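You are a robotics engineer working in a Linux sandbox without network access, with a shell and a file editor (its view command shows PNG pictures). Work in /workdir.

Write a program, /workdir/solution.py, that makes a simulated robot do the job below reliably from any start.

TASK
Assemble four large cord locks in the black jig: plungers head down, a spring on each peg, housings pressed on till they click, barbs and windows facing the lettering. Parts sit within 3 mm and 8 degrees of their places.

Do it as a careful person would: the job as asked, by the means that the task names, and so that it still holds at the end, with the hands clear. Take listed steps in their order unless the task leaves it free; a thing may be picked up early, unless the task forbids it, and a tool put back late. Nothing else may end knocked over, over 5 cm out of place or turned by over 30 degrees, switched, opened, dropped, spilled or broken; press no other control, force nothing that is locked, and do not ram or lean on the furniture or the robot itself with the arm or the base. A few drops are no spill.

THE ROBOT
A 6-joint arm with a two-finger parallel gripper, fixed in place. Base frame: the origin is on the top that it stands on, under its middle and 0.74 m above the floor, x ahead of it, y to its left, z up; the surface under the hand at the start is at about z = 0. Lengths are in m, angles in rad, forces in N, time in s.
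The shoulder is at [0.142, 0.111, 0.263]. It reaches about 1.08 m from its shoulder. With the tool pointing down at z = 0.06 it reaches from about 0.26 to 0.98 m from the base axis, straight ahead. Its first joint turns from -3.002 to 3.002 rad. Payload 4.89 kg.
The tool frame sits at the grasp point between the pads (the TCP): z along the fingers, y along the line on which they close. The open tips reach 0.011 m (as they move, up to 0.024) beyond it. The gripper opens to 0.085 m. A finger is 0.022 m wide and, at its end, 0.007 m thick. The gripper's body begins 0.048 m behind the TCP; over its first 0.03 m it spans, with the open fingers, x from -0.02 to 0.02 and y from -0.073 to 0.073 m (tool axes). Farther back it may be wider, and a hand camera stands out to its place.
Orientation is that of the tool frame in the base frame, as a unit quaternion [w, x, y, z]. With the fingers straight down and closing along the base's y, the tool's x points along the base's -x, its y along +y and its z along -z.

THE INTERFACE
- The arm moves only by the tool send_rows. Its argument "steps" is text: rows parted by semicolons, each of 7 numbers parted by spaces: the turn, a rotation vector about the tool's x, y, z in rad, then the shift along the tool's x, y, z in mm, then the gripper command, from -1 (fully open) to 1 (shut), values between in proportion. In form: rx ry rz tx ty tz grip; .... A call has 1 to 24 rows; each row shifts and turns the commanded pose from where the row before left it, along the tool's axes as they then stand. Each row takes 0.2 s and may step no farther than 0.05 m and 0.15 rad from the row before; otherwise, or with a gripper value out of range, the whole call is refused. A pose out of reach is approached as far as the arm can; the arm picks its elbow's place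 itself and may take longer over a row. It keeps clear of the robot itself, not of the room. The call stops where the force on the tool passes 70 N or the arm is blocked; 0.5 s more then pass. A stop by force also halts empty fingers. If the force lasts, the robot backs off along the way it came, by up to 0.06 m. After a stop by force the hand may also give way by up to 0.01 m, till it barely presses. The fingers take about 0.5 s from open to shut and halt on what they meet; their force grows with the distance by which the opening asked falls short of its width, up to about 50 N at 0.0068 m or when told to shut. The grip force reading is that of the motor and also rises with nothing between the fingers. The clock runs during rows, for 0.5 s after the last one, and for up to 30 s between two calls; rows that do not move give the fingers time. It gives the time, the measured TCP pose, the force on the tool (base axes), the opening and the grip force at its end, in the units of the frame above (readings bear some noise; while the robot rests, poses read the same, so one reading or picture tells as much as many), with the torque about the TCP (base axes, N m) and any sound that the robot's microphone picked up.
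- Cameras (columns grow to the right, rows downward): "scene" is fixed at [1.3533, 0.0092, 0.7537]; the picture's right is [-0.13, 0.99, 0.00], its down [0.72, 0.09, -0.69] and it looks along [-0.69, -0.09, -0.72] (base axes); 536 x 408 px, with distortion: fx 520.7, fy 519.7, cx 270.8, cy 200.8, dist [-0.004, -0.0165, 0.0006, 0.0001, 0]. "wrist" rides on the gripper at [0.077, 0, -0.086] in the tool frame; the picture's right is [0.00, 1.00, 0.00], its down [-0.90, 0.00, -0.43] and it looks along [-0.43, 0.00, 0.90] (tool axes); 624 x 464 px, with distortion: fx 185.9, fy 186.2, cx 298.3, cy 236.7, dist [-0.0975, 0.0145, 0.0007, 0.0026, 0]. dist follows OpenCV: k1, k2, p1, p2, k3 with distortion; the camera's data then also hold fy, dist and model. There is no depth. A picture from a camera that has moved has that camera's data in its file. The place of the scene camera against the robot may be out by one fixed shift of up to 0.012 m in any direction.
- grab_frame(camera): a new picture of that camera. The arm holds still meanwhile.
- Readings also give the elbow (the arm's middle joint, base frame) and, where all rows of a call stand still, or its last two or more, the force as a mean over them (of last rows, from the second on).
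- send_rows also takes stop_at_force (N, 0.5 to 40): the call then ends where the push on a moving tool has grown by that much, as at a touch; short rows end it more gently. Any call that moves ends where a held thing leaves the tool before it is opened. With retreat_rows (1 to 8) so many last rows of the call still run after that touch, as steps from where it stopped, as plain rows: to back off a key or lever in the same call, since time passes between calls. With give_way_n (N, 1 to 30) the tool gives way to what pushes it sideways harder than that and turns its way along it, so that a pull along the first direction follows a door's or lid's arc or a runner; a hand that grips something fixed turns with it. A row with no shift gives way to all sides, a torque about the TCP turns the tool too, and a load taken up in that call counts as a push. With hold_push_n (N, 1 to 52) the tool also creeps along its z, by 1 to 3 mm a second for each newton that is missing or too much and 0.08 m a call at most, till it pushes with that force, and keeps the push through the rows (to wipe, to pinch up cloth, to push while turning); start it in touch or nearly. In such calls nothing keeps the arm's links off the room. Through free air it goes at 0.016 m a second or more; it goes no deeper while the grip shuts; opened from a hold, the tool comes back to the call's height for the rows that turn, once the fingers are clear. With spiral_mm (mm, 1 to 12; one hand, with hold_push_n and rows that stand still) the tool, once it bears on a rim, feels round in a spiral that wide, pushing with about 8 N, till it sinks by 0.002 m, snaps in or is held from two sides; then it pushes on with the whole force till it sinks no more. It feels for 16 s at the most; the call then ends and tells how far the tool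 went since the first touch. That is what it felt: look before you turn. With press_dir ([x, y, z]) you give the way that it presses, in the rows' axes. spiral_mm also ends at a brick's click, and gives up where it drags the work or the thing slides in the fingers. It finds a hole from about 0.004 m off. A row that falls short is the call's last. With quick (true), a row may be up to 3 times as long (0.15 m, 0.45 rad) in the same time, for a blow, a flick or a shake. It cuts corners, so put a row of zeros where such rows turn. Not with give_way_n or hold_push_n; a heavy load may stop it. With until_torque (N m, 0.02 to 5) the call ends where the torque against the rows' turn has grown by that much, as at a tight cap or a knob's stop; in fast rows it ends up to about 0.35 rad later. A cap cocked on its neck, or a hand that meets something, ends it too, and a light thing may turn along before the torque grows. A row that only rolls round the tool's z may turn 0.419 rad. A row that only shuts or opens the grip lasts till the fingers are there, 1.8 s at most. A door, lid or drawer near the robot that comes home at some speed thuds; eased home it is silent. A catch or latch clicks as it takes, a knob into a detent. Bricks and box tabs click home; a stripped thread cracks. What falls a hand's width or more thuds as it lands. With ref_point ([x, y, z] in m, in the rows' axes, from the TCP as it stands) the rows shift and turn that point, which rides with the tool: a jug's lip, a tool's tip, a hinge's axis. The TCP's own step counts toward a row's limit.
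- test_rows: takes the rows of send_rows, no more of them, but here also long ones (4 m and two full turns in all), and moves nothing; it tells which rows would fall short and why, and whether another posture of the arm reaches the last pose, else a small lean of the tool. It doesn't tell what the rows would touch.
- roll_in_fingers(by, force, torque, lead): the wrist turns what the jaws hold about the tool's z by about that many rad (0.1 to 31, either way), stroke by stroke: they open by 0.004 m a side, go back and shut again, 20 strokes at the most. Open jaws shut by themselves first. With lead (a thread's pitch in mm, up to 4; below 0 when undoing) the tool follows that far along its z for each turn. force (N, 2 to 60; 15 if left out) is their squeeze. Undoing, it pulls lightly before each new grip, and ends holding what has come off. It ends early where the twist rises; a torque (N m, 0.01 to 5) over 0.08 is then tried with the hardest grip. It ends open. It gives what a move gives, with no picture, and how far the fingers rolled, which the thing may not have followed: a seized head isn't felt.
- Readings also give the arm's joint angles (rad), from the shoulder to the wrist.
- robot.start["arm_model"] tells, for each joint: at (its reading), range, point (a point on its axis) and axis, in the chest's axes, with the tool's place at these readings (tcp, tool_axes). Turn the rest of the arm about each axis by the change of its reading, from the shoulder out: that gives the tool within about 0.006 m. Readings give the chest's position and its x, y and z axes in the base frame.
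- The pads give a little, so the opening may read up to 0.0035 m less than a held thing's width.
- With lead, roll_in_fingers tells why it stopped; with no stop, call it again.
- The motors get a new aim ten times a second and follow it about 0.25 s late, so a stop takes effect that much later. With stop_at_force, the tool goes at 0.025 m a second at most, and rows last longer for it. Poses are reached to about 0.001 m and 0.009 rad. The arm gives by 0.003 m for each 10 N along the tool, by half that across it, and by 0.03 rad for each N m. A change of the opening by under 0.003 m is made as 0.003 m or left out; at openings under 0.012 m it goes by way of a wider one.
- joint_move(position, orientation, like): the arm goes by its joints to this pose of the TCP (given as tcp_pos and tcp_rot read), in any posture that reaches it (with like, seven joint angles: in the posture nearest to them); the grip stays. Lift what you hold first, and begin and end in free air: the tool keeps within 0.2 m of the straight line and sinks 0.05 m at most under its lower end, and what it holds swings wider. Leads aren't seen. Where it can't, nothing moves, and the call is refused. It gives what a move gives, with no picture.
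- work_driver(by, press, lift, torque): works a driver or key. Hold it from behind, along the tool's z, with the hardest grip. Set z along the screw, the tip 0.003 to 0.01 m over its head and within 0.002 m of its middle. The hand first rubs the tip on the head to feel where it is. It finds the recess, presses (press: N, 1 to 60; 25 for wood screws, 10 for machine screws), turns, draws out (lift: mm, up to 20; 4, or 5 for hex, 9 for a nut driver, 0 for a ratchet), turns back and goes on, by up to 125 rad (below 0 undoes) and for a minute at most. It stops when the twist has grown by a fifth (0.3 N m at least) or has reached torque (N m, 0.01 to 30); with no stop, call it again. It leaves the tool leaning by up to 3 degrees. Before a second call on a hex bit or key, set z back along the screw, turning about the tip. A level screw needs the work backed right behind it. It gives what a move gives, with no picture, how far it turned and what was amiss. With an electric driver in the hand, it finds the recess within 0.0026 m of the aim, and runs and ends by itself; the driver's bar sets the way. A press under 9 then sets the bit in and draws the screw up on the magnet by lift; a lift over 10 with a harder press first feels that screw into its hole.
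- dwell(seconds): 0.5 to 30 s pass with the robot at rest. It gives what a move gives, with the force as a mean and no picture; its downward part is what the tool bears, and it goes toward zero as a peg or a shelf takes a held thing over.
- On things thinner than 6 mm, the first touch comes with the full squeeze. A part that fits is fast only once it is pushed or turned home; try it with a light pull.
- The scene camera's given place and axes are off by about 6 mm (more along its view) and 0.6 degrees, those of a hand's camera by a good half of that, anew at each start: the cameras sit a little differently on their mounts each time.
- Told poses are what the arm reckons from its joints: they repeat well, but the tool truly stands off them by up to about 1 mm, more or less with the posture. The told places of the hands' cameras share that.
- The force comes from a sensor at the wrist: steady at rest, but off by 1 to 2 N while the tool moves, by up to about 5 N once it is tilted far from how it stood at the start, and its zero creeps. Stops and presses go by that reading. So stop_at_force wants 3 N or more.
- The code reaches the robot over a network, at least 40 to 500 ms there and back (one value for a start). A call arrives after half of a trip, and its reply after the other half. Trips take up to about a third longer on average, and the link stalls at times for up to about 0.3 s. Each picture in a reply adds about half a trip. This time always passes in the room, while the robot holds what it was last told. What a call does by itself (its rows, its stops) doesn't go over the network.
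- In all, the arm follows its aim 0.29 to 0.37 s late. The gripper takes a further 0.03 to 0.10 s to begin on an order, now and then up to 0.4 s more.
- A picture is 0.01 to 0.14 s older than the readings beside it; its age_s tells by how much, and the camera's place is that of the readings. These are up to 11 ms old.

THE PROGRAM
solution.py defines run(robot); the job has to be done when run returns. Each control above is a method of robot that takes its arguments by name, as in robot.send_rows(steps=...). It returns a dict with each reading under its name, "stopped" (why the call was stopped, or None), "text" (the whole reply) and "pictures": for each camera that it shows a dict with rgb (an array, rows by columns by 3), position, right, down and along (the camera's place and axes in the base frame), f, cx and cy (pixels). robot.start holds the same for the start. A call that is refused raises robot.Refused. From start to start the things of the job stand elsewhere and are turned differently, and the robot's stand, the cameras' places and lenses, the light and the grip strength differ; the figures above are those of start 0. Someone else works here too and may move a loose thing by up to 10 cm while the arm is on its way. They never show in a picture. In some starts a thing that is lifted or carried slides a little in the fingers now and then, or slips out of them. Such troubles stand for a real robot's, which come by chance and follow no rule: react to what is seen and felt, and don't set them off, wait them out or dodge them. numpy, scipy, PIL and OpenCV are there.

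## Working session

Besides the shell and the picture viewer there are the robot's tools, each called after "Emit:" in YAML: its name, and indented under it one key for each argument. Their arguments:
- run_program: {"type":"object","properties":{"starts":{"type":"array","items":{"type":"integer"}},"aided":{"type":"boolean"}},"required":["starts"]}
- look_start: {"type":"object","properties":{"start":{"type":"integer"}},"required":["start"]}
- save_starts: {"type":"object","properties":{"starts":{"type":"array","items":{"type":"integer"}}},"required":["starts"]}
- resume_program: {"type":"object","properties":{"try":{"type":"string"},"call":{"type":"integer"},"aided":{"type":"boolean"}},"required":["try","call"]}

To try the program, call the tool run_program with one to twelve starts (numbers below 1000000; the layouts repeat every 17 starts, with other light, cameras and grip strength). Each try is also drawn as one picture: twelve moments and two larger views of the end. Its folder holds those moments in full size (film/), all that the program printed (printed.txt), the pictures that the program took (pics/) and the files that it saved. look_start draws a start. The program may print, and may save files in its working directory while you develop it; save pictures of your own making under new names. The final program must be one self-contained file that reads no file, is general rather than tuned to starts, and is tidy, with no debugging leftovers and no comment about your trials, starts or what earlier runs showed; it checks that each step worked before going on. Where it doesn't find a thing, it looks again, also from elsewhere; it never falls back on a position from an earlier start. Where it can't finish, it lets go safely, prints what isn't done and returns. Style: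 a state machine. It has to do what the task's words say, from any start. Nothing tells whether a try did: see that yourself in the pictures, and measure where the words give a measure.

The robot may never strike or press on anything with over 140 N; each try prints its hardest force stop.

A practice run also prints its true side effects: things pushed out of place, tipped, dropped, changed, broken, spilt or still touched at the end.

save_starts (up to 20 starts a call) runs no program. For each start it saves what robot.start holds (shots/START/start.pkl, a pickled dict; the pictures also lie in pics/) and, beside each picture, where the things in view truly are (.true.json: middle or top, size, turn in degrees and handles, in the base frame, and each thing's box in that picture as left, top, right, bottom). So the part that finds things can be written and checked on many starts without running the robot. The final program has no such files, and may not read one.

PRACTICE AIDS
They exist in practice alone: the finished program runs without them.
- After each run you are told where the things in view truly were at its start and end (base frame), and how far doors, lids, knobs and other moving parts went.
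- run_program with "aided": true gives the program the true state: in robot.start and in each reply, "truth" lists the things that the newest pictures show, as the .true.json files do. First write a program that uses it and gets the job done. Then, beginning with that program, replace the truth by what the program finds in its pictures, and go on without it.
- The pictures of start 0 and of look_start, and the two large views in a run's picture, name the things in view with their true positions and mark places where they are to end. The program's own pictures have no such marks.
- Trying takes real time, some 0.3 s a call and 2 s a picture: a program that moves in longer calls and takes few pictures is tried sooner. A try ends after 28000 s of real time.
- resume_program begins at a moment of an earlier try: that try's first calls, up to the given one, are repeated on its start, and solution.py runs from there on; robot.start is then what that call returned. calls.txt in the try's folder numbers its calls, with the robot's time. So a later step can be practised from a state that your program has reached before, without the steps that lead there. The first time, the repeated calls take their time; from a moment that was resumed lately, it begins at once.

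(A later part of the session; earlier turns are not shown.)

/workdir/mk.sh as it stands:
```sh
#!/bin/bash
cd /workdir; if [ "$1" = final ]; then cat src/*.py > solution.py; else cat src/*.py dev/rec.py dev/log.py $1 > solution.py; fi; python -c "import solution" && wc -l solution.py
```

```bash
cd /workdir; cat src/g_plan.py
```

```text
# ---------------------------------------------------------------- planning among the things

TRAVEL_HEIGHT, CARRY_HEIGHT = 0.065, 0.034
STEEPEST_TOOL = 62 * DEG
DRAG_LENGTH, RACK_DRAG_LENGTHS = 0.045, (0.035, 0.027, 0.02)
NARROW_GAP = 0.022
AMPLE_ROOM = 4 * MM


@dataclass
class Grasp:
    """A way to hold a part: its pose in the tool frame, and from where the hand comes."""
    held: np.ndarray
    width: float
    away: np.ndarray
    cost: float
    opening: float = 0.0

    def tool(self, part_pose):
        return part_pose @ inverse(self.held)


def grasp_at(part, grip, side, pitch, across, depth):
    """The grip's point lies so far across the pads and so far behind their tips. None if that is too near their edge."""
    closing = side * part.pose[:3, :3] @ grip.axis
    down = unit(closing * closing[2] - EZ)
    tool = (frame(np.c_[np.cross(closing, down), closing, down], carry(part.pose, grip.point))
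            @ turn(EY * pitch) @ shift(-across, 0, depth - tip_reach(grip.width)))
    held = inverse(tool) @ part.pose
    stagger = np.abs(held[:3, :3] @ grip.stagger)
    margin = min(depth - stagger[2], 11 * MM - abs(across) - stagger[0])
    if margin < grip.margin:
        return None
    cost = grip.cost + 2.0 * grip.margin / margin + 0.02 * abs(across) / MM + 0.5 * slant(-tool[:3, 2])
    return Grasp(held, grip.width, unit(-down - grip.slope * across / (11 * MM) * tool[:3, 0]), cost)


def straight_grasps(part):
    """The grasps from straight above by which an upright part goes into the jig."""
    grip = part.shape.grips[0]
    return [grasp_at(part, grip, side, 0.0, 0.0, grip.depths[0]) for side in (1, -1)]


def rides_over(part, grasp):
    """Whether the ends of the pads run close along a spring, so that they would slide over it as they shut."""
    parallel, depth = abs(grasp.held[0, 2]) > np.cos(6 * DEG), tip_reach(grasp.width) - grasp.held[2, 3]
    return part.shape is SPRING and parallel and depth < 3 * MM


def all_grasps(part):
    grasps = []
    for grip, side in product(part.shape.grips, (1, -1)):
        if abs(part.pose[2, :3] @ grip.axis) > 0.8:
            continue
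        for pitch in np.array([0, 12, 25, 35, 45, 55, -12, -25, -35, -45, -55]) * DEG:
            for across, depth in product(np.array([0, 3, 5, 6.5, 8, 9.2, 10, -3, -5, -6.5, -8, -9.2, -10]) * MM, grip.depths):
                grasp = grasp_at(part, grip, side, pitch, across, depth)
                if grasp and stands_clear(grasp.tool(part.pose), grip.width, part.ground + 0.35 * MM):
                    grasps.append(grasp)
    return [grasp for grasp in grasps if not rides_over(part, grasp)]


def stands_clear(tool, opening, height):
    return slant(-tool[:3, 2]) < STEEPEST_TOOL and underside(tool, opening) > height


def set_down_options(part, rests):
    """Cost, grasp and index of the rest, for the grasps that can set the part down in one of these attitudes."""
    options = []
    for grasp, (index, rest) in product(all_grasps(part), enumerate(rests)):
        tool = grasp.tool(rest)
        if stands_clear(tool, grasp.width, -1.3 * MM) and stands_clear(tool, grasp.width + 12 * MM, -1.3 * MM):
            drop = max(0.0, 0.5 - underside(tool, grasp.width) / MM)
            options.append((grasp.cost + 0.25 * drop + 0.5 * slant(-tool[:3, 2]), grasp, index))
    return sorted(options, key=lambda option: option[0])


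def onward_grasps(part):
    """The grasps by which a part that rests so is best taken next."""
    if part.upright:
        return straight_grasps(part)
    options = set_down_options(part, part.shape.upright()) or set_down_options(part, part.shape.flat())
    return [grasp for _, grasp, _ in options[:2]]


def for_any_twin(part, planner):
    """Plans for one twin of the part's pose after the other; the part keeps the first for which there is a plan."""
    pose = part.pose
    for twin in part.shape.twins:
        part.pose = pose @ twin
        plan = planner()
        if plan:
            return plan
    part.pose = pose
    return None


class Bench:
    """What is known to stand on the table, and the room that it leaves the arm."""

    def __init__(self, linkage):
        self.linkage = linkage
        self.jig = None
        self.locks = [Lock(slot) for slot in SLOTS]
        self.racks, self.loose, self.walls, self.failed_picks, self.bumps = [], [], [], [], []
        self.clutter = self.spots = self.used_spots = np.zeros((0, 3))
        self.bulk_map = None

    def bulk_distance(self, points):
        """How far these points lie from the nearest bulky thing."""
        plan, distances = self.bulk_map
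        return sample(distances, plan.cells(points))

    @property
    def blocks(self):
        return [self.jig, *self.racks] if self.jig else []

    @property
    def fitted(self):
        return [part for lock in self.locks for part in lock.parts]

    @property
    def checked(self):
        return [part for lock in self.locks if lock.clicked or not lock.doubtful for part in lock.parts]

    @property
    def spring_rack(self):
        return next((rack for rack in self.racks if rack.shape is SPRING_RACK), None)

    def pins(self):
        """The poses of springs on the rack's pins."""
        rack = self.spring_rack
        return [rack.pose @ on_table(x, 0, np.pi / 2, SPRING_RACK.size[2] + SPRING.half[2]) for x in PINS] if rack else []

    def on_pin(self, spring):
        return any(apart(spring.place, pin[:3, 3]) < 3 * MM for pin in self.pins())

    def seat(self, lock, shape):
        """Where a part belongs: the plunger in the slot, the others over the plunger as it was measured."""
        place = carry(self.jig.pose, (lock.slot, 0, 0)) if shape is PLUNGER else lock.parts[0].place
        return on_table(*place[:2], heading(self.jig.pose), shape.seat_height)

    def lies_on(self, lock, part):
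        """Whether a loose part reaches into the space above a lock's slot."""
        space = Box(self.jig.pose @ shift(lock.slot), (-0.026, -0.017, 0.023), (0.026, 0.017, 0.08))
        return space.distance(part.points()).min() < 0

    def boxes(self):
        return [box for block in self.blocks for box in block.boxes()]

    def floor(self, plan):
        """The height of the surface in each cell."""
        heights = np.zeros(plan.shape)
        for block in self.blocks:
            heights[block.boxes()[0].distance(plan.at(1 * MM)) < 0] = block.shape.size[2]
        return heights

    def floors_near(self, point, margin):
        """The heights of the surfaces that something near this point may rest on."""
        near = [block for block in self.blocks if block.boxes()[0].distance(np.r_[point[:2], 5 * MM]) < margin]
        return [0.0] + [floor for block in near for floor in block.shape.floors]

    def ground_under(self, part):
        lowest = part.points()[:, 2].min()
        return max([0.0] + [floor for floor in self.floors_near(part.place, 2 * MM) if floor < lowest + 2 * MM])

    def open_table(self, plan, margin):
        """The cells around the jig and in the arm's range that keep this margin from bulky things."""
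        return np.all([self.bulk_distance(plan.points) > margin + 5 * MM, np.linalg.norm(plan.points, axis=-1) > 0.27,
                       apart(plan.points, self.jig.place) < 0.42, *(wall.distance(plan.points) > 0 for wall in self.walls)], 0)

    def cloud(self, without=None):
        things = [thing for thing in self.blocks + self.loose + self.fitted if thing is not without]
        return np.concatenate([self.clutter, *(thing.points() for thing in things)])

    def surroundings(self, part):
        """The points that the arm may meet at a part: neither its ground nor what is inside it. Locks count as larger."""
        grown = [carry(other.pose, other.shape.skin * (1 + 1 * MM / other.shape.half)) for other in self.fitted]
        cloud = np.concatenate([self.cloud(without=part), *grown])
        reach = np.where(cloud[:, 2] > 0.03, 0.5, 0.3)  # tall things can also meet the forearm
        cloud = cloud[(apart(cloud, part.place) < reach) & (cloud[:, 2] > part.ground + 0.5 * MM)]
        return cloud[~part.shape.solid(carry(inverse(part.pose), cloud))]

    def room(self, tool, opening, cloud):
        """The hand's least distance from the things, up to 30 mm; below zero where the arm cannot stand so."""
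        shunned = any(apart(tool[:3, 3], bump) < 0.03 and tool[2, 3] < bump[2] + 0.025 for bump in self.bumps)
        if shunned or not self.linkage.reaches(tool):
            return -1.0
        boxes, corners = hand_bulk(opening)
        centres, radii = self.linkage.spheres(tool)
        lowest_link = (centres[:, 2] - radii).min()
        room = min(30 * MM, lowest_link - 0.02)
        for wall in self.walls:
            room = min(room, wall.distance(carry(tool, corners)).min() - 6 * MM, (wall.distance(centres) - radii).min() - 0.015)
        cloud = cloud[cloud[:, 2] > underside(tool, opening) - room]
        tall = cloud[cloud[:, 2] > lowest_link - 0.01 - room]
        if len(tall):
            room = min(room, (np.linalg.norm(tall - centres[:, None], axis=-1) - radii[:, None]).min() - 0.01)
        local = (cloud - tool[:3, 3]) @ tool[:3, :3]
        local = local[((local > corners.min(0) - room) & (local < corners.max(0) + room)).all(1)]
        return min([room] + [box.distance(local).min() for box in boxes if len(local)])

    def route(self, start, goal, opening, overhang):
        """Waypoints up, across and down, as low as the things on the way allow; None if there is no such way.

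        Across open table a part is carried extra low: the less it can fall, the less far it can roll.
        """
        cloud, line = self.cloud(), np.linspace(start[:3, 3], goal[:3, 3], 16)
        carried_low = overhang and (apart(cloud[cloud[:, 2] > CARRY_HEIGHT - 5 * MM, None], line) > 0.06).all()
        lowest = overhang + (CARRY_HEIGHT if carried_low else TRAVEL_HEIGHT)
        for level in lowest + np.array([0, 0.02, 0.05, 0.09, 0.15, 0.24]):
            ends = [raised(pose, max(0.0, level - underside(pose, opening))) for pose in (start, goal)]
            if all(underside(pose, opening) > lowest - 5 * MM
                   and self.room(pose, opening, cloud + EZ * overhang) > 8 * MM for pose in self.linkage.path(*ends)):
                return [*ends, goal]
        return None

    def viewpoint(self, target, eye, yaw, lowest):
        """A tool pose that shows the target from as near to the eye as can be, the camera turned towards yaw."""
        cloud, sight = self.cloud(), eye - target
        steps = lattice((-0.6,) * 3, (0.6,) * 3, 0.15).reshape(-1, 3)
        along = steps @ unit(sight)
        strays = np.hypot(np.linalg.norm(steps - np.outer(along, unit(sight)), axis=1), np.where(along > 0, 0.5, 2) * along)
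        stances = list(product(np.arange(-150, 181, 30) * DEG, np.array([0, 12, 25, 38, -12, -25, -38]) * DEG))
        axes = np.array([(tool_pose((0, 0, 0), yaw + swing, tilt) @ CAMERA_IN_TOOL)[:3, :3] for swing, tilt in stances])
        eyes = eye + steps * np.linalg.norm(sight)
        x, y, z = np.einsum("ei,sij->jes", target - eyes, axes)
        shown = (np.abs(x) < 1.05 * z) & (y > -0.8 * z) & (y < 0.02 * z)
        costs = strays[:, None] + [0.06 * abs(swing) + 0.12 * abs(tilt) for swing, tilt in stances]
        for e, s in np.argwhere(shown)[np.argsort(costs[shown])]:
            tool = frame(axes[s], eyes[e]) @ inverse(CAMERA_IN_TOOL)
            if (underside(tool, FULL_OPENING) > lowest and self.linkage.reaches(raised(tool, 0.06))
                    and self.room(tool, FULL_OPENING, cloud) > 14 * MM):
                return tool
        return None

    def approach_room(self, part, grasp, cloud):
        """Picks the opening for a grasp, and gives the room that the hand has on its way in; less where it has failed."""
        tool = grasp.tool(part.pose)
        if not self.linkage.reaches(raised(tool, 0.08)):
            return -1.0
        rooms = {}
        closed = self.room(tool, grasp.width, cloud)
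        if min(self.room(tool @ shift(slip), grasp.width, part.points()) for slip in (-1.5 * MM, 1.5 * MM)) < -0.8 * MM:
            return -1.0
        for opening in grasp.width + np.array([12, 8, 5.5]) * MM:
            if closed > -3 * MM and underside(tool, opening) > part.ground + 0.3 * MM:
                poses = [nudge(tool, np.r_[grasp.away * back, 0, 0, 0]) for back in (0, 0.012, 0.035)]
                rooms[opening] = min(closed, *(self.room(pose, opening, cloud) for pose in poses),
                                     1 * MM + self.room(tool, opening, part.points()))
        grasp.opening = max(rooms, key=rooms.get, default=0.0)
        failures = sum(np.linalg.norm((tool - failed)[:3, 3]) < 7 * MM
                       and np.abs((tool * failed)[:3, 1:3].sum(0)).min() > np.cos(14 * DEG) for failed in self.failed_picks)
        return min(rooms.get(grasp.opening, -1.0), AMPLE_ROOM) - 2 * MM * failures

    def best_transfer(self, part, options, destination, least_room):
        """Of the options (cost, grasp, way to rest), the cheapest for which there is room at both ends."""
        cloud = self.surroundings(part)
        best, least, refused = None, np.inf, 0
        for cost, grasp, rest in sorted(options, key=lambda option: option[0])[:1200]:
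            if cost >= least or refused > 12:
                break
            room = self.approach_room(part, grasp, cloud)
            cost += 0.5 * (AMPLE_ROOM - room) / MM
            if room > least_room and cost < least:
                target = destination(grasp, rest)
                if target is None:
                    refused += 1
                else:
                    best, least = (grasp, target), cost
        return best

    def free_place(self, part, grasp, rest, onward=()):
        """Where the held part can be set down in this attitude, with space all around it and for the onward grasps."""
        cloud = self.cloud(without=part)
        distances = cKDTree(cloud[:, :2]).query(self.spots[:, :2])[0]
        uses = (apart(self.spots[:, None], self.used_spots) < 0.015).sum(1)
        costs = (apart(self.spots, part.place) + 0.5 * apart(self.spots, self.jig.place) + 0.02 * uses
                 + 8 * np.maximum(0.07 - distances, 0) + 2.5 * np.maximum(0.2 - self.bulk_distance(self.spots), 0))
        roll = self.linkage.roll(grasp.tool(part.pose))

        def roomy(grasp, target):
            return all(self.room(raised(grasp.tool(target), height), grasp.width + 12 * MM, cloud) > 10 * MM
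                       for height in (0, 0.04, 0.09))

        spots = self.spots[np.argsort(costs)]
        for spot in [*spots[:12], *spots[12:200:10]]:
            targets = [on_table(*spot[:2], yaw) @ rest for yaw in np.arange(0, 360, 20) * DEG]
            for target in sorted(targets, key=lambda pose: abs(self.linkage.roll(grasp.tool(pose)) - roll / 2)):
                if roomy(grasp, target) and (not onward or any(roomy(later, target) for later in onward)):
                    return target
        return None

    def plan_set_down(self, part, rests, least_room):
        """A grasp and a free place that bring the part into one of these attitudes."""
        onward = [onward_grasps(Thing(part.shape, rest)) for rest in rests]
        return self.best_transfer(part, set_down_options(part, rests),
                                  lambda grasp, index: self.free_place(part, grasp, rests[index], onward[index]), least_room)

    def plan_move(self, part):
        """A way to stand the part up on a free spot or, failing that, to get it there at all."""
        shape = part.shape
        for rests, least_room in ((shape.upright(), 1.5), (shape.flat(), 1.5), (shape.flat(), -1), (shape.overturned(), -1)):
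            plan = rests and for_any_twin(part, lambda: self.plan_set_down(part, rests, least_room * MM))
            if plan:
                return plan
        return None

    def free_ways(self, skin, cloud, ways, cost):
        """The cheapest few of the ways along which a thing with this skin can slide without meeting another."""
        things = cKDTree(cloud[:, :2])

        def clearance(way):
            return min([things.query((skin + way)[:, :2])[0].min()] + [wall.distance(skin + way).min() for wall in self.walls])

        least = min(clearance(0.0) - 1 * MM, 3 * MM)
        ways = [way for way in ways if all(clearance(way * share) > least for share in np.arange(1, 10) / 9)]
        return sorted(ways, key=lambda way: cost(way) - min(clearance(way), 0.025))[:5]

    def plan_stroke(self, top, ways, yaws, cloud):
        """A pose of the shut fingers on this point, and the first of the ways that they have room to go."""
        for way, tilt, yaw in product(ways, np.array([0, 20, -20, 35, -35, 50, -50]) * DEG, yaws):
            tool = shift(*top) @ tool_pose((0, 0, 0), yaw, tilt) @ shift(-11 * MM * np.sign(tilt), 0, -tip_reach(0))
            if all(self.room(shift(*step) @ tool, 0.0, cloud) > 1.5 * MM
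                   for step in (0 * way, way / 2, way, EZ * 0.04, way + EZ * 0.04, EZ * 0.08)):
                return tool, way
        return None

    def plan_drag(self, part):
        """A stroke that draws a part towards the open table."""
        cloud, skin = self.surroundings(part), part.points()
        yaws = heading(self.jig.pose) + np.arange(0, 360, 15) * DEG
        ways = self.free_ways(skin, cloud, [DRAG_LENGTH * turn(EZ * yaw)[:3, 0] for yaw in yaws],
                              lambda way: apart(self.spots, part.place + way).min(initial=1.0))
        return self.plan_stroke(skin[skin[:, 2] > skin[:, 2].max() - 1 * MM].mean(0), ways, yaws, cloud)

    def plan_widening(self, rack, hemmed):
        """A stroke that draws a rack sideways, if that opens a narrow gap between it and these points."""
        cloud, skin, things = self.cloud(), rack.points(), cKDTree(hemmed[:, :2])

        def span(way):
            return things.query((skin + way)[:, :2])[0].min()

        if span(0.0) > NARROW_GAP:
            return None
        top, beside = rack.place + EZ * rack.shape.size[2], rack.boxes()[0].distance(cloud * (1, 1, 0)) > 1 * MM
        ways = [side * length * rack.pose[:3, 1] for side, length in product((-1, 1), RACK_DRAG_LENGTHS)]
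        ways = self.free_ways(skin, cloud[beside], [way for way in ways if span(way) > span(0.0) + 0.01],
                              lambda way: -2 * span(way))
        return self.plan_stroke(top, ways, heading(rack.pose) + np.arange(0, 360, 90) * DEG,
                                cloud[beside | (cloud[:, 2] > top[2] + 1 * MM)])

    def plan_fitting(self, part, seat):
        """A grasp and a pose that bring an upright part to its seat."""
        cloud = self.cloud(without=part)
        seats = [seat @ seat_turn for seat_turn in part.shape.seat_turns]

        def seat_with_room(grasp, seat):
            tool = grasp.tool(seat)
            roomy = all(self.room(raised(tool, height), opening, cloud) > 0.4 * MM
                        for height, opening in ((0, grasp.width), (0, grasp.opening), (0.05, grasp.opening)))
            return seat if roomy else None

        def planner():
            options = [(grasp.cost + 0.02 * abs(self.linkage.roll(grasp.tool(seat))), grasp, seat)
                       for grasp, seat in product(straight_grasps(part), seats)]
            return part.upright and self.best_transfer(part, options, seat_with_room, 1.5 * MM)

        return part.upright and for_any_twin(part, planner)
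```

```bash
cd /workdir; ./mk.sh final; awk 'length>130' solution.py | wc -l; grep -n "open(\|pickle\|truth\|import " solution.py; python -m pyflakes solution.py 2>&1 | head; rm -rf /tmp/src_final2; cp -r src /tmp/src_final2; sed -n 1,40p solution.py; df -h /workdir | tail -1
```

```text
2524 solution.py
0
5:from dataclasses import dataclass, field
6:from enum import Enum, auto
7:from functools import cached_property, lru_cache
8:from itertools import islice, product
9:from typing import Callable
11:import cv2
12:import numpy as np
13:from scipy import ndimage
14:from scipy.optimize import least_squares
15:from scipy.spatial import cKDTree
16:from scipy.spatial.transform import Rotation
python3.13: No module named pyflakes
"""Assembles four cord locks in the jig: plungers, then springs, then housings.

Lengths are in metres; a pose is a 4 x 4 matrix in the robot's base frame.
"""
from dataclasses import dataclass, field
from enum import Enum, auto
from functools import cached_property, lru_cache
from itertools import islice, product
from typing import Callable

import cv2
import numpy as np
from scipy import ndimage
from scipy.optimize import least_squares
from scipy.spatial import cKDTree
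from scipy.spatial.transform import Rotation

MM = 0.001
DEG = np.pi / 180
EX, EY, EZ = np.eye(3)


# ---------------------------------------------------------------- geometry

def unit(v):
    v = np.asarray(v, float)
    return v / np.maximum(np.sqrt(np.einsum("...i,...i", v, v)), 1e-12)[..., None]


def shift(x=0.0, y=0.0, z=0.0):
    pose = np.eye(4)
    pose[:3, 3] = x, y, z
    return pose


def turn(rotvec):
    pose = np.eye(4)
    pose[:3, :3] = cv2.Rodrigues(np.asarray(rotvec, float))[0]
    return pose

/dev/vda        252G   29G   53G  36% /
```

Emit:
run_program:
  starts: [157,158,159,160,161,162,163,164,165,166,167,168]

```text
start 157: the program ran to its end; ended at 1823 s after 944 calls; force stops 0; side effects: none; picture: runs/069_start157/film.png
truly, at the start (base frame, m): large lock plunger middle [0.909, -0.07, 0.012], turned 88.0 degrees; large lock spring middle [0.752, -0.074, 0.023], turned 173.0 degrees; large lock plunger middle [0.716, -0.286, 0.012], turned 129.0 degrees; large lock spring middle [0.715, -0.069, 0.023], turned 173.0 degrees; large lock plunger middle [0.496, -0.241, 0.012], turned 127.0 degrees; large lock spring middle [0.677, -0.064, 0.023], turned 173.0 degrees; large lock plunger middle [0.521, -0.316, 0.012], turned 35.0 degrees; large lock housing middle [0.748, -0.381, 0.007], turned 31.0 degrees; large lock housing middle [0.69, -0.373, 0.007], turned -43.0 degrees; large lock housing middle [0.536, -0.069, 0.007], turned -151.0 degrees; large lock housing middle [0.847, -0.362, 0.007], turned -23.0 degrees; spring rack middle [0.696, -0.066, 0.011], turned 173.0 degrees; plunger rack middle [0.808, -0.15, 0.007], turned 180.0 degrees; yellow drawcord middle [0.415, -0.178, 0.003]; yellow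 cord tip middle [0.435, -0.264, 0.006], turned 180.0 degrees; housing rack middle [0.703, -0.335, 0.011], turned 180.0 degrees
truly, at the end (base frame, m): large lock plunger middle [0.625, -0.245, 0.028], turned 180.0 degrees; large lock plunger middle [0.729, -0.245, 0.028], turned 180.0 degrees; large lock plunger middle [0.78, -0.245, 0.028], turned -180.0 degrees; large lock plunger middle [0.677, -0.245, 0.028], turned 180.0 degrees; large lock housing middle [0.677, -0.245, 0.037], turned -180.0 degrees; large lock housing middle [0.78, -0.245, 0.037], turned -180.0 degrees; large lock housing middle [0.625, -0.245, 0.037], turned 180.0 degrees; large lock housing middle [0.729, -0.245, 0.037], turned 180.0 degrees; spring rack middle [0.696, -0.066, 0.011], turned 173.0 degrees; plunger rack middle [0.808, -0.15, 0.007], turned 180.0 degrees; housing rack middle [0.703, -0.335, 0.011], turned 180.0 degrees; yellow cord tip middle [0.435, -0.264, 0.006], turned 180.0 degrees; yellow drawcord middle [0.415, -0.178, 0.003]; yellow cord tip middle [0.394, -0.264, 0.006], turned -180.0 degrees; leaflet middle [0.713, -0.519, 0.133], turned 180.0 degrees; red cord tip middle [0.349, -0.264, 0.006], turned 180.0 degrees
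fit: stopped above the jig
take_off: the plunger does not sit as it should

start 158: the program ran to its end; ended at 1602 s after 817 calls; force stops 0; side effects: none; picture: runs/069_start158/film.png
truly, at the start (base frame, m): large lock plunger middle [0.82, -0.001, 0.012], turned 66.0 degrees; large lock spring middle [0.643, -0.049, 0.023], turned -176.0 degrees; large lock plunger middle [0.565, -0.001, 0.012], turned -150.0 degrees; large lock spring middle [0.606, -0.052, 0.023], turned -176.0 degrees; large lock plunger middle [0.513, -0.182, 0.012], turned 90.0 degrees; large lock plunger middle [0.892, -0.126, 0.012], turned -80.0 degrees; large lock housing middle [0.558, -0.189, 0.007], turned -160.0 degrees; large lock housing middle [0.73, -0.093, 0.007], turned 31.0 degrees; large lock housing middle [0.469, -0.019, 0.007], turned -25.0 degrees; large lock housing middle [0.675, 0.011, 0.007], turned 105.0 degrees; yellow cord tip middle [0.435, -0.164, 0.006], turned 180.0 degrees; yellow cord tip middle [0.394, -0.164, 0.006], turned -180.0 degrees; yellow drawcord middle [0.415, -0.078, 0.003]; red cord tip middle [0.349, -0.164, 0.006], turned 180.0 degrees; spring rack middle [0.587, -0.053, 0.011], turned -176.0 degrees; red drawcord middle [0.328, -0.078, 0.003]
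truly, at the end (base frame, m): large lock plunger middle [0.677, -0.145, 0.028], turned -180.0 degrees; large lock plunger middle [0.625, -0.145, 0.028], turned -180.0 degrees; large lock plunger middle [0.78, -0.145, 0.028], turned -180.0 degrees; large lock plunger middle [0.729, -0.145, 0.028], turned -180.0 degrees; large lock housing middle [0.78, -0.145, 0.037], turned 180.0 degrees; large lock housing middle [0.677, -0.145, 0.037], turned -180.0 degrees; large lock housing middle [0.625, -0.145, 0.037], turned -180.0 degrees; large lock housing middle [0.729, -0.145, 0.037], turned 180.0 degrees; spring rack middle [0.587, -0.053, 0.011], turned -176.0 degrees; plunger rack middle [0.826, -0.055, 0.007], turned 180.0 degrees; housing rack middle [0.703, -0.235, 0.011], turned 180.0 degrees; yellow cord tip middle [0.435, -0.164, 0.006], turned 180.0 degrees; yellow drawcord middle [0.415, -0.078, 0.003]; yellow cord tip middle [0.394, -0.164, 0.006], turned -180.0 degrees; leaflet middle [0.817, -0.404, 0.133], turned 178.0 degrees; red cord tip middle [0.349, -0.164, 0.006], turned 180.0 degrees
move: the part has slipped from the fingers

start 159: the program ran to its end; ended at 1732 s after 809 calls; force stops 0; side effects: none; picture: runs/069_start159/film.png
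truly, at the start (base frame, m): large lock plunger middle [0.805, -0.371, 0.012], turned 71.0 degrees; large lock plunger middle [0.77, -0.374, 0.012], turned -69.0 degrees; large lock plunger middle [0.794, -0.318, 0.003], turned 140.0 degrees; large lock plunger middle [0.439, -0.325, 0.012], turned -52.0 degrees; large lock housing middle [0.518, -0.313, 0.01], turned -53.0 degrees; large lock housing middle [0.889, -0.278, 0.007], turned 55.0 degrees; large lock housing middle [0.683, -0.131, 0.007], turned -33.0 degrees; large lock housing middle [0.574, -0.371, 0.007], turned -8.0 degrees; red cord tip middle [0.299, -0.314, 0.006], turned 180.0 degrees; red cord tip middle [0.258, -0.314, 0.006], turned -180.0 degrees; yellow cord tip middle [0.344, -0.314, 0.006], turned -180.0 degrees; yellow cord tip middle [0.385, -0.314, 0.006], turned 180.0 degrees; white cord tip middle [0.213, -0.314, 0.006], turned 180.0 degrees; white cord tip middle [0.172, -0.314, 0.006], turned -180.0 degrees; red drawcord middle [0.278, -0.228, 0.003]; yellow drawcord middle [0.365, -0.228, 0.003]
truly, at the end (base frame, m): large lock plunger middle [0.731, -0.295, 0.028], turned 180.0 degrees; large lock housing middle [0.627, -0.295, 0.037], turned -180.0 degrees; large lock housing middle [0.679, -0.295, 0.037], turned 180.0 degrees; large lock housing middle [0.575, -0.295, 0.037], turned -180.0 degrees; large lock housing middle [0.731, -0.295, 0.037], turned -180.0 degrees; plunger rack middle [0.758, -0.2, 0.007], turned 180.0 degrees; spring rack middle [0.507, -0.177, 0.011], turned -172.0 degrees; housing rack middle [0.606, -0.411, 0.011], turned 171.0 degrees; yellow drawcord middle [0.365, -0.228, 0.003]; leaflet middle [0.663, -0.569, 0.133], turned 180.0 degrees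; red cord tip middle [0.299, -0.314, 0.006], turned 180.0 degrees; red drawcord middle [0.278, -0.228, 0.003]; red cord tip middle [0.258, -0.314, 0.006], turned -180.0 degrees

start 160: the program ran to its end; ended at 2245 s after 974 calls; force stops 0; side effects: none; picture: runs/069_start160/film.png
truly, at the start (base frame, m): large lock plunger middle [0.669, -0.109, 0.012], turned -33.0 degrees; large lock plunger middle [1.018, -0.088, 0.012], turned -72.0 degrees; large lock spring middle [0.619, -0.042, 0.023], turned 176.0 degrees; large lock plunger middle [0.477, -0.197, 0.012], turned -163.0 degrees; large lock spring middle [0.581, -0.039, 0.023], turned 176.0 degrees; large lock plunger middle [0.522, -0.097, 0.012], turned 118.0 degrees; large lock housing middle [0.703, 0.037, 0.007], turned -60.0 degrees; large lock housing middle [0.466, -0.01, 0.007], turned -123.0 degrees; large lock housing middle [0.851, -0.028, 0.007], turned -33.0 degrees; large lock housing middle [0.856, -0.179, 0.007], turned -33.0 degrees
truly, at the end (base frame, m): large lock housing middle [0.676, -0.145, 0.037], turned -180.0 degrees; large lock housing middle [0.625, -0.146, 0.037], turned 180.0 degrees; large lock housing middle [0.728, -0.145, 0.037], turned 180.0 degrees; large lock housing middle [0.781, -0.146, 0.037], turned 180.0 degrees; spring rack middle [0.602, -0.041, 0.011], turned 176.0 degrees; plunger rack middle [0.84, -0.062, 0.007], turned 166.0 degrees; housing rack middle [0.702, -0.235, 0.011], turned 180.0 degrees; leaflet middle [0.701, -0.389, 0.133], turned -174.0 degrees
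fit: the part has slipped from the fingers
move: the part has slipped from the fingers

start 161: the program ran to its end; ended at 1491 s after 789 calls; force stops 0; side effects: none; picture: runs/069_start161/film.png
truly, at the start (base frame, m): large lock plunger middle [0.715, 0.05, 0.012], turned 157.0 degrees; large lock plunger middle [0.976, -0.055, 0.012], turned 114.0 degrees; large lock plunger middle [0.502, -0.28, 0.012], turned 10.0 degrees; large lock plunger middle [0.715, -0.099, 0.012], turned 119.0 degrees; large lock housing middle [0.928, 0.005, 0.007], turned -84.0 degrees; large lock housing middle [0.639, -0.103, 0.007], turned 91.0 degrees; large lock housing middle [0.564, -0.252, 0.007], turned 171.0 degrees; large lock housing middle [0.851, 0.019, 0.007], turned 164.0 degrees; spring rack middle [0.572, -0.017, 0.011], turned 178.0 degrees; yellow drawcord middle [0.415, -0.078, 0.003]; red drawcord middle [0.328, -0.078, 0.003]
truly, at the end (base frame, m): large lock housing middle [0.625, -0.145, 0.037], turned -180.0 degrees; large lock housing middle [0.729, -0.145, 0.037], turned 180.0 degrees; large lock housing middle [0.781, -0.145, 0.037], turned -180.0 degrees; large lock housing middle [0.677, -0.145, 0.037], turned 180.0 degrees; plunger rack middle [0.808, -0.05, 0.007], turned 180.0 degrees; spring rack middle [0.571, -0.017, 0.011], turned 178.0 degrees; housing rack middle [0.703, -0.235, 0.011], turned 180.0 degrees; yellow cord tip middle [0.435, -0.164, 0.006], turned 180.0 degrees; yellow drawcord middle [0.415, -0.078, 0.003]; leaflet middle [0.801, -0.396, 0.133], turned -177.0 degrees; red drawcord middle [0.328, -0.078, 0.003]; red cord tip middle [0.308, -0.164, 0.006], turned -180.0 degrees

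start 162: the program ran to its end; ended at 1769 s after 821 calls; force stops 0; side effects: none; picture: runs/069_start162/film.png
truly, at the start (base frame, m): large lock plunger middle [0.566, -0.177, 0.012], turned -170.0 degrees; large lock spring middle [0.467, -0.2, 0.023], turned -149.0 degrees; large lock plunger middle [0.433, -0.085, 0.012], turned -133.0 degrees; large lock spring middle [0.434, -0.22, 0.023], turned -149.0 degrees; large lock plunger middle [0.383, -0.326, 0.012], turned -168.0 degrees; large lock spring middle [0.402, -0.239, 0.023], turned -149.0 degrees; large lock plunger middle [0.701, -0.359, 0.012], turned 70.0 degrees; large lock spring middle [0.369, -0.259, 0.023], turned -149.0 degrees; large lock housing middle [0.782, -0.269, 0.007], turned -150.0 degrees; large lock housing middle [0.523, -0.366, 0.013], turned -26.0 degrees; large lock housing middle [0.712, -0.273, 0.007], turned -58.0 degrees; large lock housing middle [0.71, -0.132, 0.007], turned -19.0 degrees; spring rack middle [0.418, -0.23, 0.011], turned -149.0 degrees; plunger rack middle [0.657, -0.192, 0.007], turned -177.0 degrees
truly, at the end (base frame, m): large lock housing middle [0.579, -0.295, 0.037], turned -180.0 degrees; large lock housing middle [0.527, -0.295, 0.037], turned -180.0 degrees; large lock housing middle [0.631, -0.295, 0.037], turned -180.0 degrees; large lock housing middle [0.475, -0.295, 0.037], turned -180.0 degrees; plunger rack middle [0.659, -0.192, 0.007], turned -177.0 degrees; spring rack middle [0.418, -0.23, 0.011], turned -149.0 degrees; housing rack middle [0.528, -0.392, 0.011], turned -172.0 degrees; yellow cord tip middle [0.285, -0.314, 0.006], turned 180.0 degrees; yellow drawcord middle [0.265, -0.228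, 0.003]; leaflet middle [0.606, -0.555, 0.133], turned -179.0 degrees
fit: the part has slipped from the fingers

start 163: the program ran to its end; ended at 1411 s after 766 calls; force stops 0; side effects: none; picture: runs/069_start163/film.png
truly, at the start (base frame, m): large lock plunger middle [0.802, -0.075, 0.012], turned 63.0 degrees; large lock plunger middle [0.675, -0.092, 0.012], turned -152.0 degrees; large lock plunger middle [0.507, -0.084, 0.012], turned -108.0 degrees; large lock plunger middle [0.92, -0.303, 0.012], turned -109.0 degrees; large lock housing middle [0.954, -0.131, 0.007], turned 139.0 degrees; large lock housing middle [0.847, -0.07, 0.007], turned 174.0 degrees; large lock housing middle [0.855, -0.197, 0.007], turned 99.0 degrees; large lock housing middle [0.859, -0.31, 0.007], turned 139.0 degrees; yellow drawcord middle [0.415, -0.178, 0.003]; spring rack middle [0.577, -0.157, 0.011], turned 177.0 degrees; red drawcord middle [0.328, -0.178, 0.003]; yellow cord tip middle [0.435, -0.264, 0.006], turned 180.0 degrees; yellow cord tip middle [0.394, -0.264, 0.006], turned -180.0 degrees; red cord tip middle [0.349, -0.264, 0.006], turned 180.0 degrees; white drawcord middle [0.243, -0.178, 0.003]; red cord tip middle [0.308, -0.264, 0.006], turned -180.0 degrees
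truly, at the end (base frame, m): large lock housing middle [0.677, -0.245, 0.037], turned 180.0 degrees; large lock housing middle [0.625, -0.245, 0.037], turned 180.0 degrees; large lock housing middle [0.729, -0.245, 0.037], turned -180.0 degrees; large lock housing middle [0.78, -0.245, 0.037], turned 180.0 degrees; plunger rack middle [0.808, -0.15, 0.007], turned 180.0 degrees; spring rack middle [0.577, -0.157, 0.011], turned 177.0 degrees; housing rack middle [0.703, -0.335, 0.011], turned 180.0 degrees; yellow cord tip middle [0.435, -0.264, 0.006], turned 180.0 degrees; yellow drawcord middle [0.415, -0.178, 0.003]; leaflet middle [0.714, -0.506, 0.133], turned -179.0 degrees; yellow cord tip middle [0.394, -0.264, 0.006], turned -180.0 degrees; red cord tip middle [0.349, -0.264, 0.006], turned 180.0 degrees; red drawcord middle [0.328, -0.178, 0.003]; red cord tip middle [0.308, -0.264, 0.006], turned -180.0 degrees

start 164: the program ran to its end; ended at 1500 s after 733 calls; force stops 0; side effects: none; picture: runs/069_start164/film.png
truly, at the start (base frame, m): large lock plunger middle [0.488, 0.436, 0.012], turned 60.0 degrees; large lock plunger middle [0.574, 0.515, 0.012], turned -136.0 degrees; large lock plunger middle [0.485, 0.26, 0.012], turned -171.0 degrees; large lock plunger middle [0.443, 0.7, 0.012], turned -160.0 degrees; large lock spring middle [0.387, 0.458, 0.023], turned -129.0 degrees; large lock housing middle [0.554, 0.667, 0.007], turned -114.0 degrees; large lock housing middle [0.652, 0.352, 0.012], turned 46.0 degrees; large lock housing middle [0.467, 0.322, 0.007], turned -40.0 degrees; large lock housing middle [0.483, 0.605, 0.007], turned 148.0 degrees; spring rack middle [0.423, 0.502, 0.011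], turned -129.0 degrees; housing rack middle [0.627, 0.366, 0.011], turned -135.0 degrees; yellow cord tip middle [0.389, 0.227, 0.006], turned -135.0 degrees; yellow drawcord middle [0.313, 0.274, 0.003]; plunger rack middle [0.571, 0.571, 0.007], turned -135.0 degrees; yellow cord tip middle [0.359, 0.198, 0.006], turned -135.0 degrees; red cord tip middle [0.328, 0.167, 0.006], turned -135.0 degrees
truly, at the end (base frame, m): large lock housing middle [0.546, 0.411, 0.037], turned -135.0 degrees; large lock housing middle [0.619, 0.484, 0.037], turned -135.0 degrees; large lock housing middle [0.582, 0.448, 0.037], turned -135.0 degrees; large lock housing middle [0.509, 0.374, 0.037], turned -135.0 degrees; spring rack middle [0.422, 0.502, 0.011], turned -129.0 degrees; plunger rack middle [0.571, 0.571, 0.007], turned -135.0 degrees; housing rack middle [0.627, 0.366, 0.011], turned -135.0 degrees; yellow cord tip middle [0.389, 0.227, 0.006], turned -135.0 degrees; yellow drawcord middle [0.313, 0.274, 0.003]; yellow cord tip middle [0.359, 0.198, 0.006], turned -135.0 degrees; leaflet middle [0.803, 0.286, 0.133], turned -134.0 degrees; red cord tip middle [0.328, 0.167, 0.006], turned -135.0 degrees; red drawcord middle [0.251, 0.212, 0.003]; red cord tip middle [0.298, 0.137, 0.006], turned -135.0 degrees

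start 165: the program ran to its end; ended at 1495 s after 701 calls; force stops 0; side effects: none; picture: runs/069_start165/film.png
truly, at the start (base frame, m): large lock plunger middle [0.853, -0.171, 0.012], turned 37.0 degrees; large lock spring middle [0.621, -0.093, 0.023], turned 173.0 degrees; large lock plunger middle [0.681, 0.041, 0.012], turned -16.0 degrees; large lock plunger middle [0.488, -0.166, 0.012], turned -76.0 degrees; large lock plunger middle [0.499, -0.227, 0.012], turned -49.0 degrees; large lock housing middle [0.882, -0.064, 0.007], turned -156.0 degrees; large lock housing middle [0.743, 0.013, 0.007], turned -152.0 degrees; large lock housing middle [0.796, -0.197, 0.007], turned 126.0 degrees; large lock housing middle [0.769, -0.099, 0.007], turned -157.0 degrees; spring rack middle [0.564, -0.086, 0.011], turned 173.0 degrees; yellow drawcord middle [0.365, -0.078, 0.003]; yellow cord tip middle [0.385, -0.164, 0.006], turned 180.0 degrees; yellow cord tip middle [0.344, -0.164, 0.006], turned -180.0 degrees; housing rack middle [0.653, -0.235, 0.011], turned 180.0 degrees; red cord tip middle [0.299, -0.164, 0.006], turned 180.0 degrees; red drawcord middle [0.278, -0.078, 0.003]
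truly, at the end (base frame, m): large lock housing middle [0.575, -0.145, 0.037], turned 180.0 degrees; large lock housing middle [0.626, -0.145, 0.037], turned 180.0 degrees; large lock housing middle [0.73, -0.145, 0.037], turned 180.0 degrees; large lock housing middle [0.679, -0.145, 0.037], turned 180.0 degrees; spring rack middle [0.565, -0.086, 0.011], turned 173.0 degrees; plunger rack middle [0.758, -0.05, 0.007], turned 180.0 degrees; housing rack middle [0.653, -0.235, 0.011], turned 180.0 degrees; yellow cord tip middle [0.385, -0.164, 0.006], turned 180.0 degrees; yellow drawcord middle [0.365, -0.078, 0.003]; leaflet middle [0.617, -0.407, 0.133], turned 180.0 degrees; red drawcord middle [0.278, -0.078, 0.003]; red cord tip middle [0.258, -0.164, 0.006], turned -180.0 degrees

start 166: the program ran to its end; ended at 2543 s after 1133 calls; force stops 0; side effects: none; picture: runs/069_start166/film.png
truly, at the start (base frame, m): large lock plunger middle [0.788, -0.297, 0.012], turned 3.0 degrees; large lock plunger middle [0.721, -0.34, 0.012], turned -54.0 degrees; large lock plunger middle [0.673, -0.329, 0.012], turned -153.0 degrees; large lock plunger middle [0.578, -0.196, 0.012], turned -122.0 degrees; large lock spring middle [0.438, -0.248, 0.023], turned 177.0 degrees; large lock housing middle [0.445, -0.348, 0.007], turned 51.0 degrees; large lock housing middle [0.754, -0.247, 0.007], turned 9.0 degrees; large lock housing middle [0.433, -0.408, 0.007], turned -171.0 degrees; large lock housing middle [0.356, -0.163, 0.007], turned -26.0 degrees; plunger rack middle [0.708, -0.2, 0.007], turned 180.0 degrees; spring rack middle [0.495, -0.251, 0.011], turned 177.0 degrees
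truly, at the end (base frame, m): large lock housing middle [0.681, -0.295, 0.037], turned -179.0 degrees; large lock housing middle [0.576, -0.295, 0.037], turned -180.0 degrees; large lock housing middle [0.629, -0.295, 0.037], turned -179.0 degrees; large lock housing middle [0.525, -0.295, 0.037], turned -180.0 degrees; spring rack middle [0.497, -0.218, 0.011], turned 175.0 degrees; plunger rack middle [0.708, -0.2, 0.007], turned 180.0 degrees; housing rack middle [0.603, -0.385, 0.011], turned 180.0 degrees; yellow cord tip middle [0.335, -0.314, 0.006], turned 180.0 degrees; yellow drawcord middle [0.315, -0.228, 0.003]; leaflet middle [0.728, -0.551, 0.133], turned -177.0 degrees; red drawcord middle [0.228, -0.228, 0.003]; red cord tip middle [0.208, -0.314, 0.006], turned -180.0 degrees
fit: the plunger does not go in
take_off: the plunger does not sit as it should

start 167: the program ran to its end; ended at 1709 s after 975 calls; force stops 0; side effects: none; picture: runs/069_start167/film.png
truly, at the start (base frame, m): large lock plunger middle [0.897, -0.035, 0.012], turned -136.0 degrees; large lock plunger middle [0.611, -0.387, 0.012], turned 83.0 degrees; large lock plunger middle [0.903, -0.127, 0.012], turned 74.0 degrees; large lock plunger middle [0.489, -0.225, 0.012], turned -166.0 degrees; large lock spring middle [0.568, -0.073, 0.023], turned 174.0 degrees; large lock housing middle [0.581, -0.159, 0.013], turned -83.0 degrees; large lock housing middle [0.468, -0.137, 0.007], turned 65.0 degrees; large lock housing middle [0.772, -0.39, 0.007], turned 154.0 degrees; large lock housing middle [0.574, -0.285, 0.007], turned -148.0 degrees; spring rack middle [0.624, -0.078, 0.011], turned 174.0 degrees; plunger rack middle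 [0.683, -0.148, 0.007], turned -179.0 degrees; yellow drawcord middle [0.415, -0.178, 0.003]
truly, at the end (base frame, m): large lock housing middle [0.729, -0.245, 0.037], turned -180.0 degrees; large lock housing middle [0.625, -0.245, 0.037], turned 180.0 degrees; large lock housing middle [0.677, -0.245, 0.037], turned 180.0 degrees; large lock housing middle [0.781, -0.245, 0.037], turned 180.0 degrees; plunger rack middle [0.683, -0.148, 0.007], turned -179.0 degrees; spring rack middle [0.624, -0.078, 0.011], turned 174.0 degrees; housing rack middle [0.677, -0.31, 0.011], turned -176.0 degrees; yellow drawcord middle [0.414, -0.178, 0.003]; leaflet middle [0.713, -0.519, 0.133], turned 180.0 degrees; red drawcord middle [0.328, -0.178, 0.003]
move: the part has slipped from the fingers
move: the part has slipped from the fingers

start 168: the program ran to its end; ended at 2071 s after 973 calls; force stops 0; side effects: none; picture: runs/069_start168/film.png
truly, at the start (base frame, m): large lock plunger middle [0.896, -0.309, 0.012], turned -38.0 degrees; large lock plunger middle [0.701, -0.277, 0.012], turned 160.0 degrees; large lock plunger middle [0.934, -0.138, 0.012], turned 18.0 degrees; large lock plunger middle [0.808, -0.299, 0.012], turned 20.0 degrees; large lock housing middle [0.499, -0.266, 0.007], turned 26.0 degrees; large lock housing middle [0.85, -0.208, 0.007], turned -29.0 degrees; large lock housing middle [0.561, -0.097, 0.007], turned -168.0 degrees; large lock housing middle [0.617, -0.06, 0.013], turned -99.0 degrees; spring rack middle [0.502, -0.182, 0.011], turned 175.0 degrees; plunger rack middle [0.719, -0.086, 0.007], turned 176.0 degrees; housing rack middle [0.653, -0.335, 0.011], turned 180.0 degrees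; yellow cord tip middle [0.385, -0.264, 0.006], turned 180.0 degrees; yellow drawcord middle [0.365, -0.178, 0.003]; yellow cord tip middle [0.344, -0.264, 0.006], turned -180.0 degrees; leaflet middle [0.675, -0.479, 0.133], turned 175.0 degrees; red cord tip middle [0.299, -0.264, 0.006], turned 180.0 degrees
truly, at the end (base frame, m): large lock housing middle [0.73, -0.245, 0.037], turned -180.0 degrees; large lock housing middle [0.678, -0.245, 0.037], turned -180.0 degrees; large lock housing middle [0.627, -0.245, 0.037], turned -180.0 degrees; large lock housing middle [0.575, -0.245, 0.037], turned -180.0 degrees; plunger rack middle [0.719, -0.086, 0.007], turned 176.0 degrees; spring rack middle [0.502, -0.182, 0.011], turned 175.0 degrees; housing rack middle [0.653, -0.335, 0.011], turned 180.0 degrees; leaflet middle [0.675, -0.479, 0.133], turned 175.0 degrees; yellow drawcord middle [0.365, -0.178, 0.003]; red cord tip middle [0.299, -0.264, 0.006], turned 180.0 degrees; red drawcord middle [0.278, -0.178, 0.003]; red cord tip middle [0.258, -0.264, 0.006], turned -180.0 degrees
inspect: the plunger is not where it was seen
```

View /workdir/runs/069_start166/film.png

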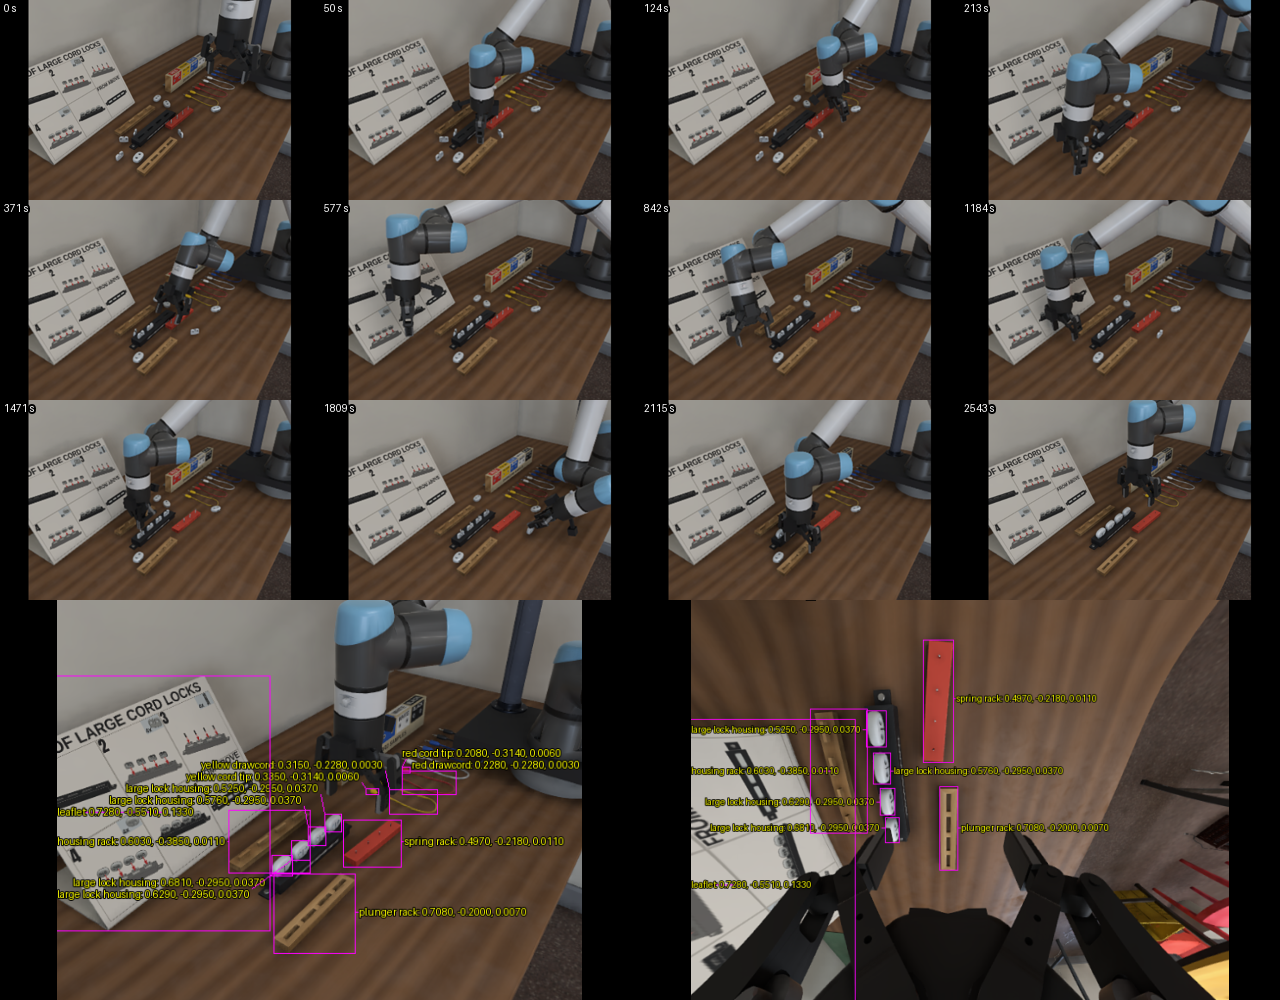

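```bash
cd /workdir; ls runs/069_start166 runs/069_start166/film; ls runs/069_start166/pics | wc -l; head -5 runs/069_start166/calls.txt | cut -c1-220; cmp solution.py runs/069_start166/solution.py runs/069_start157/solution.py 2>&1 | head -2
```

```text
runs/069_start166:
calls.txt
film
film.png
pics
printed.txt
solution.py

runs/069_start166/film:
00_0s.png
01_50s.png
02_124s.png
03_213s.png
04_371s.png
05_577s.png
06_842s.png
07_1184s.png
08_1471s.png
09_1809s.png
10_2115s.png
11_2543s.png
580
1 1.2 s send_rows
2 1.5 s grab_frame
3 1.9 s grab_frame
4 5.7 s send_rows
5 6.0 s grab_frame
cmp: invalid --ignore-initial value ‘runs/069_start157/solution.py’
cmp: Try 'cmp --help' for more information.
```

```bash
cd /workdir; cmp solution.py runs/069_start166/solution.py && echo same; ls runs/069_start166/pics | tail -8; cat > /tmp/endtile.py <<'E'
import sys,glob,json,cv2,numpy as np
run=sys.argv[1]; starts=sys.argv[2].split(','); out=sys.argv[3]
rows=[]
for s in starts:
    fs=sorted(glob.glob(f'runs/{run}_start{s}/pics/*wrist*.png'),key=lambda f:int(f.split('/')[-1].split('_')[0]))
    ims=[]
    for f in fs[-12:][::3]:
        im=cv2.imread(f)[40:260,170:430]
        im=cv2.resize(im,None,fx=1.3,fy=1.3,interpolation=cv2.INTER_CUBIC)
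        cv2.putText(im,s+' '+f.split('/')[-1][:4],(4,14),0,0.5,(0,255,255),1); ims.append(im)
    rows.append(np.hstack(ims))
cv2.imwrite(out,np.vstack(rows))
E
python /tmp/endtile.py 069 157,158,159,160 /tmp/end_a.png; grep -c "" runs/069_start1*/calls.txt; grep -h -i "click" runs/069_start157/calls.txt | head
```

```text
same
990_wrist.json
990_wrist.png
992_wrist.json
992_wrist.png
994_wrist.json
994_wrist.png
998_wrist.json
998_wrist.png
runs/069_start157/calls.txt:944
runs/069_start158/calls.txt:817
runs/069_start159/calls.txt:809
runs/069_start160/calls.txt:974
runs/069_start161/calls.txt:789
runs/069_start162/calls.txt:821
runs/069_start163/calls.txt:766
runs/069_start164/calls.txt:733
runs/069_start165/calls.txt:701
runs/069_start166/calls.txt:1133
runs/069_start167/calls.txt:975
runs/069_start168/calls.txt:973
```

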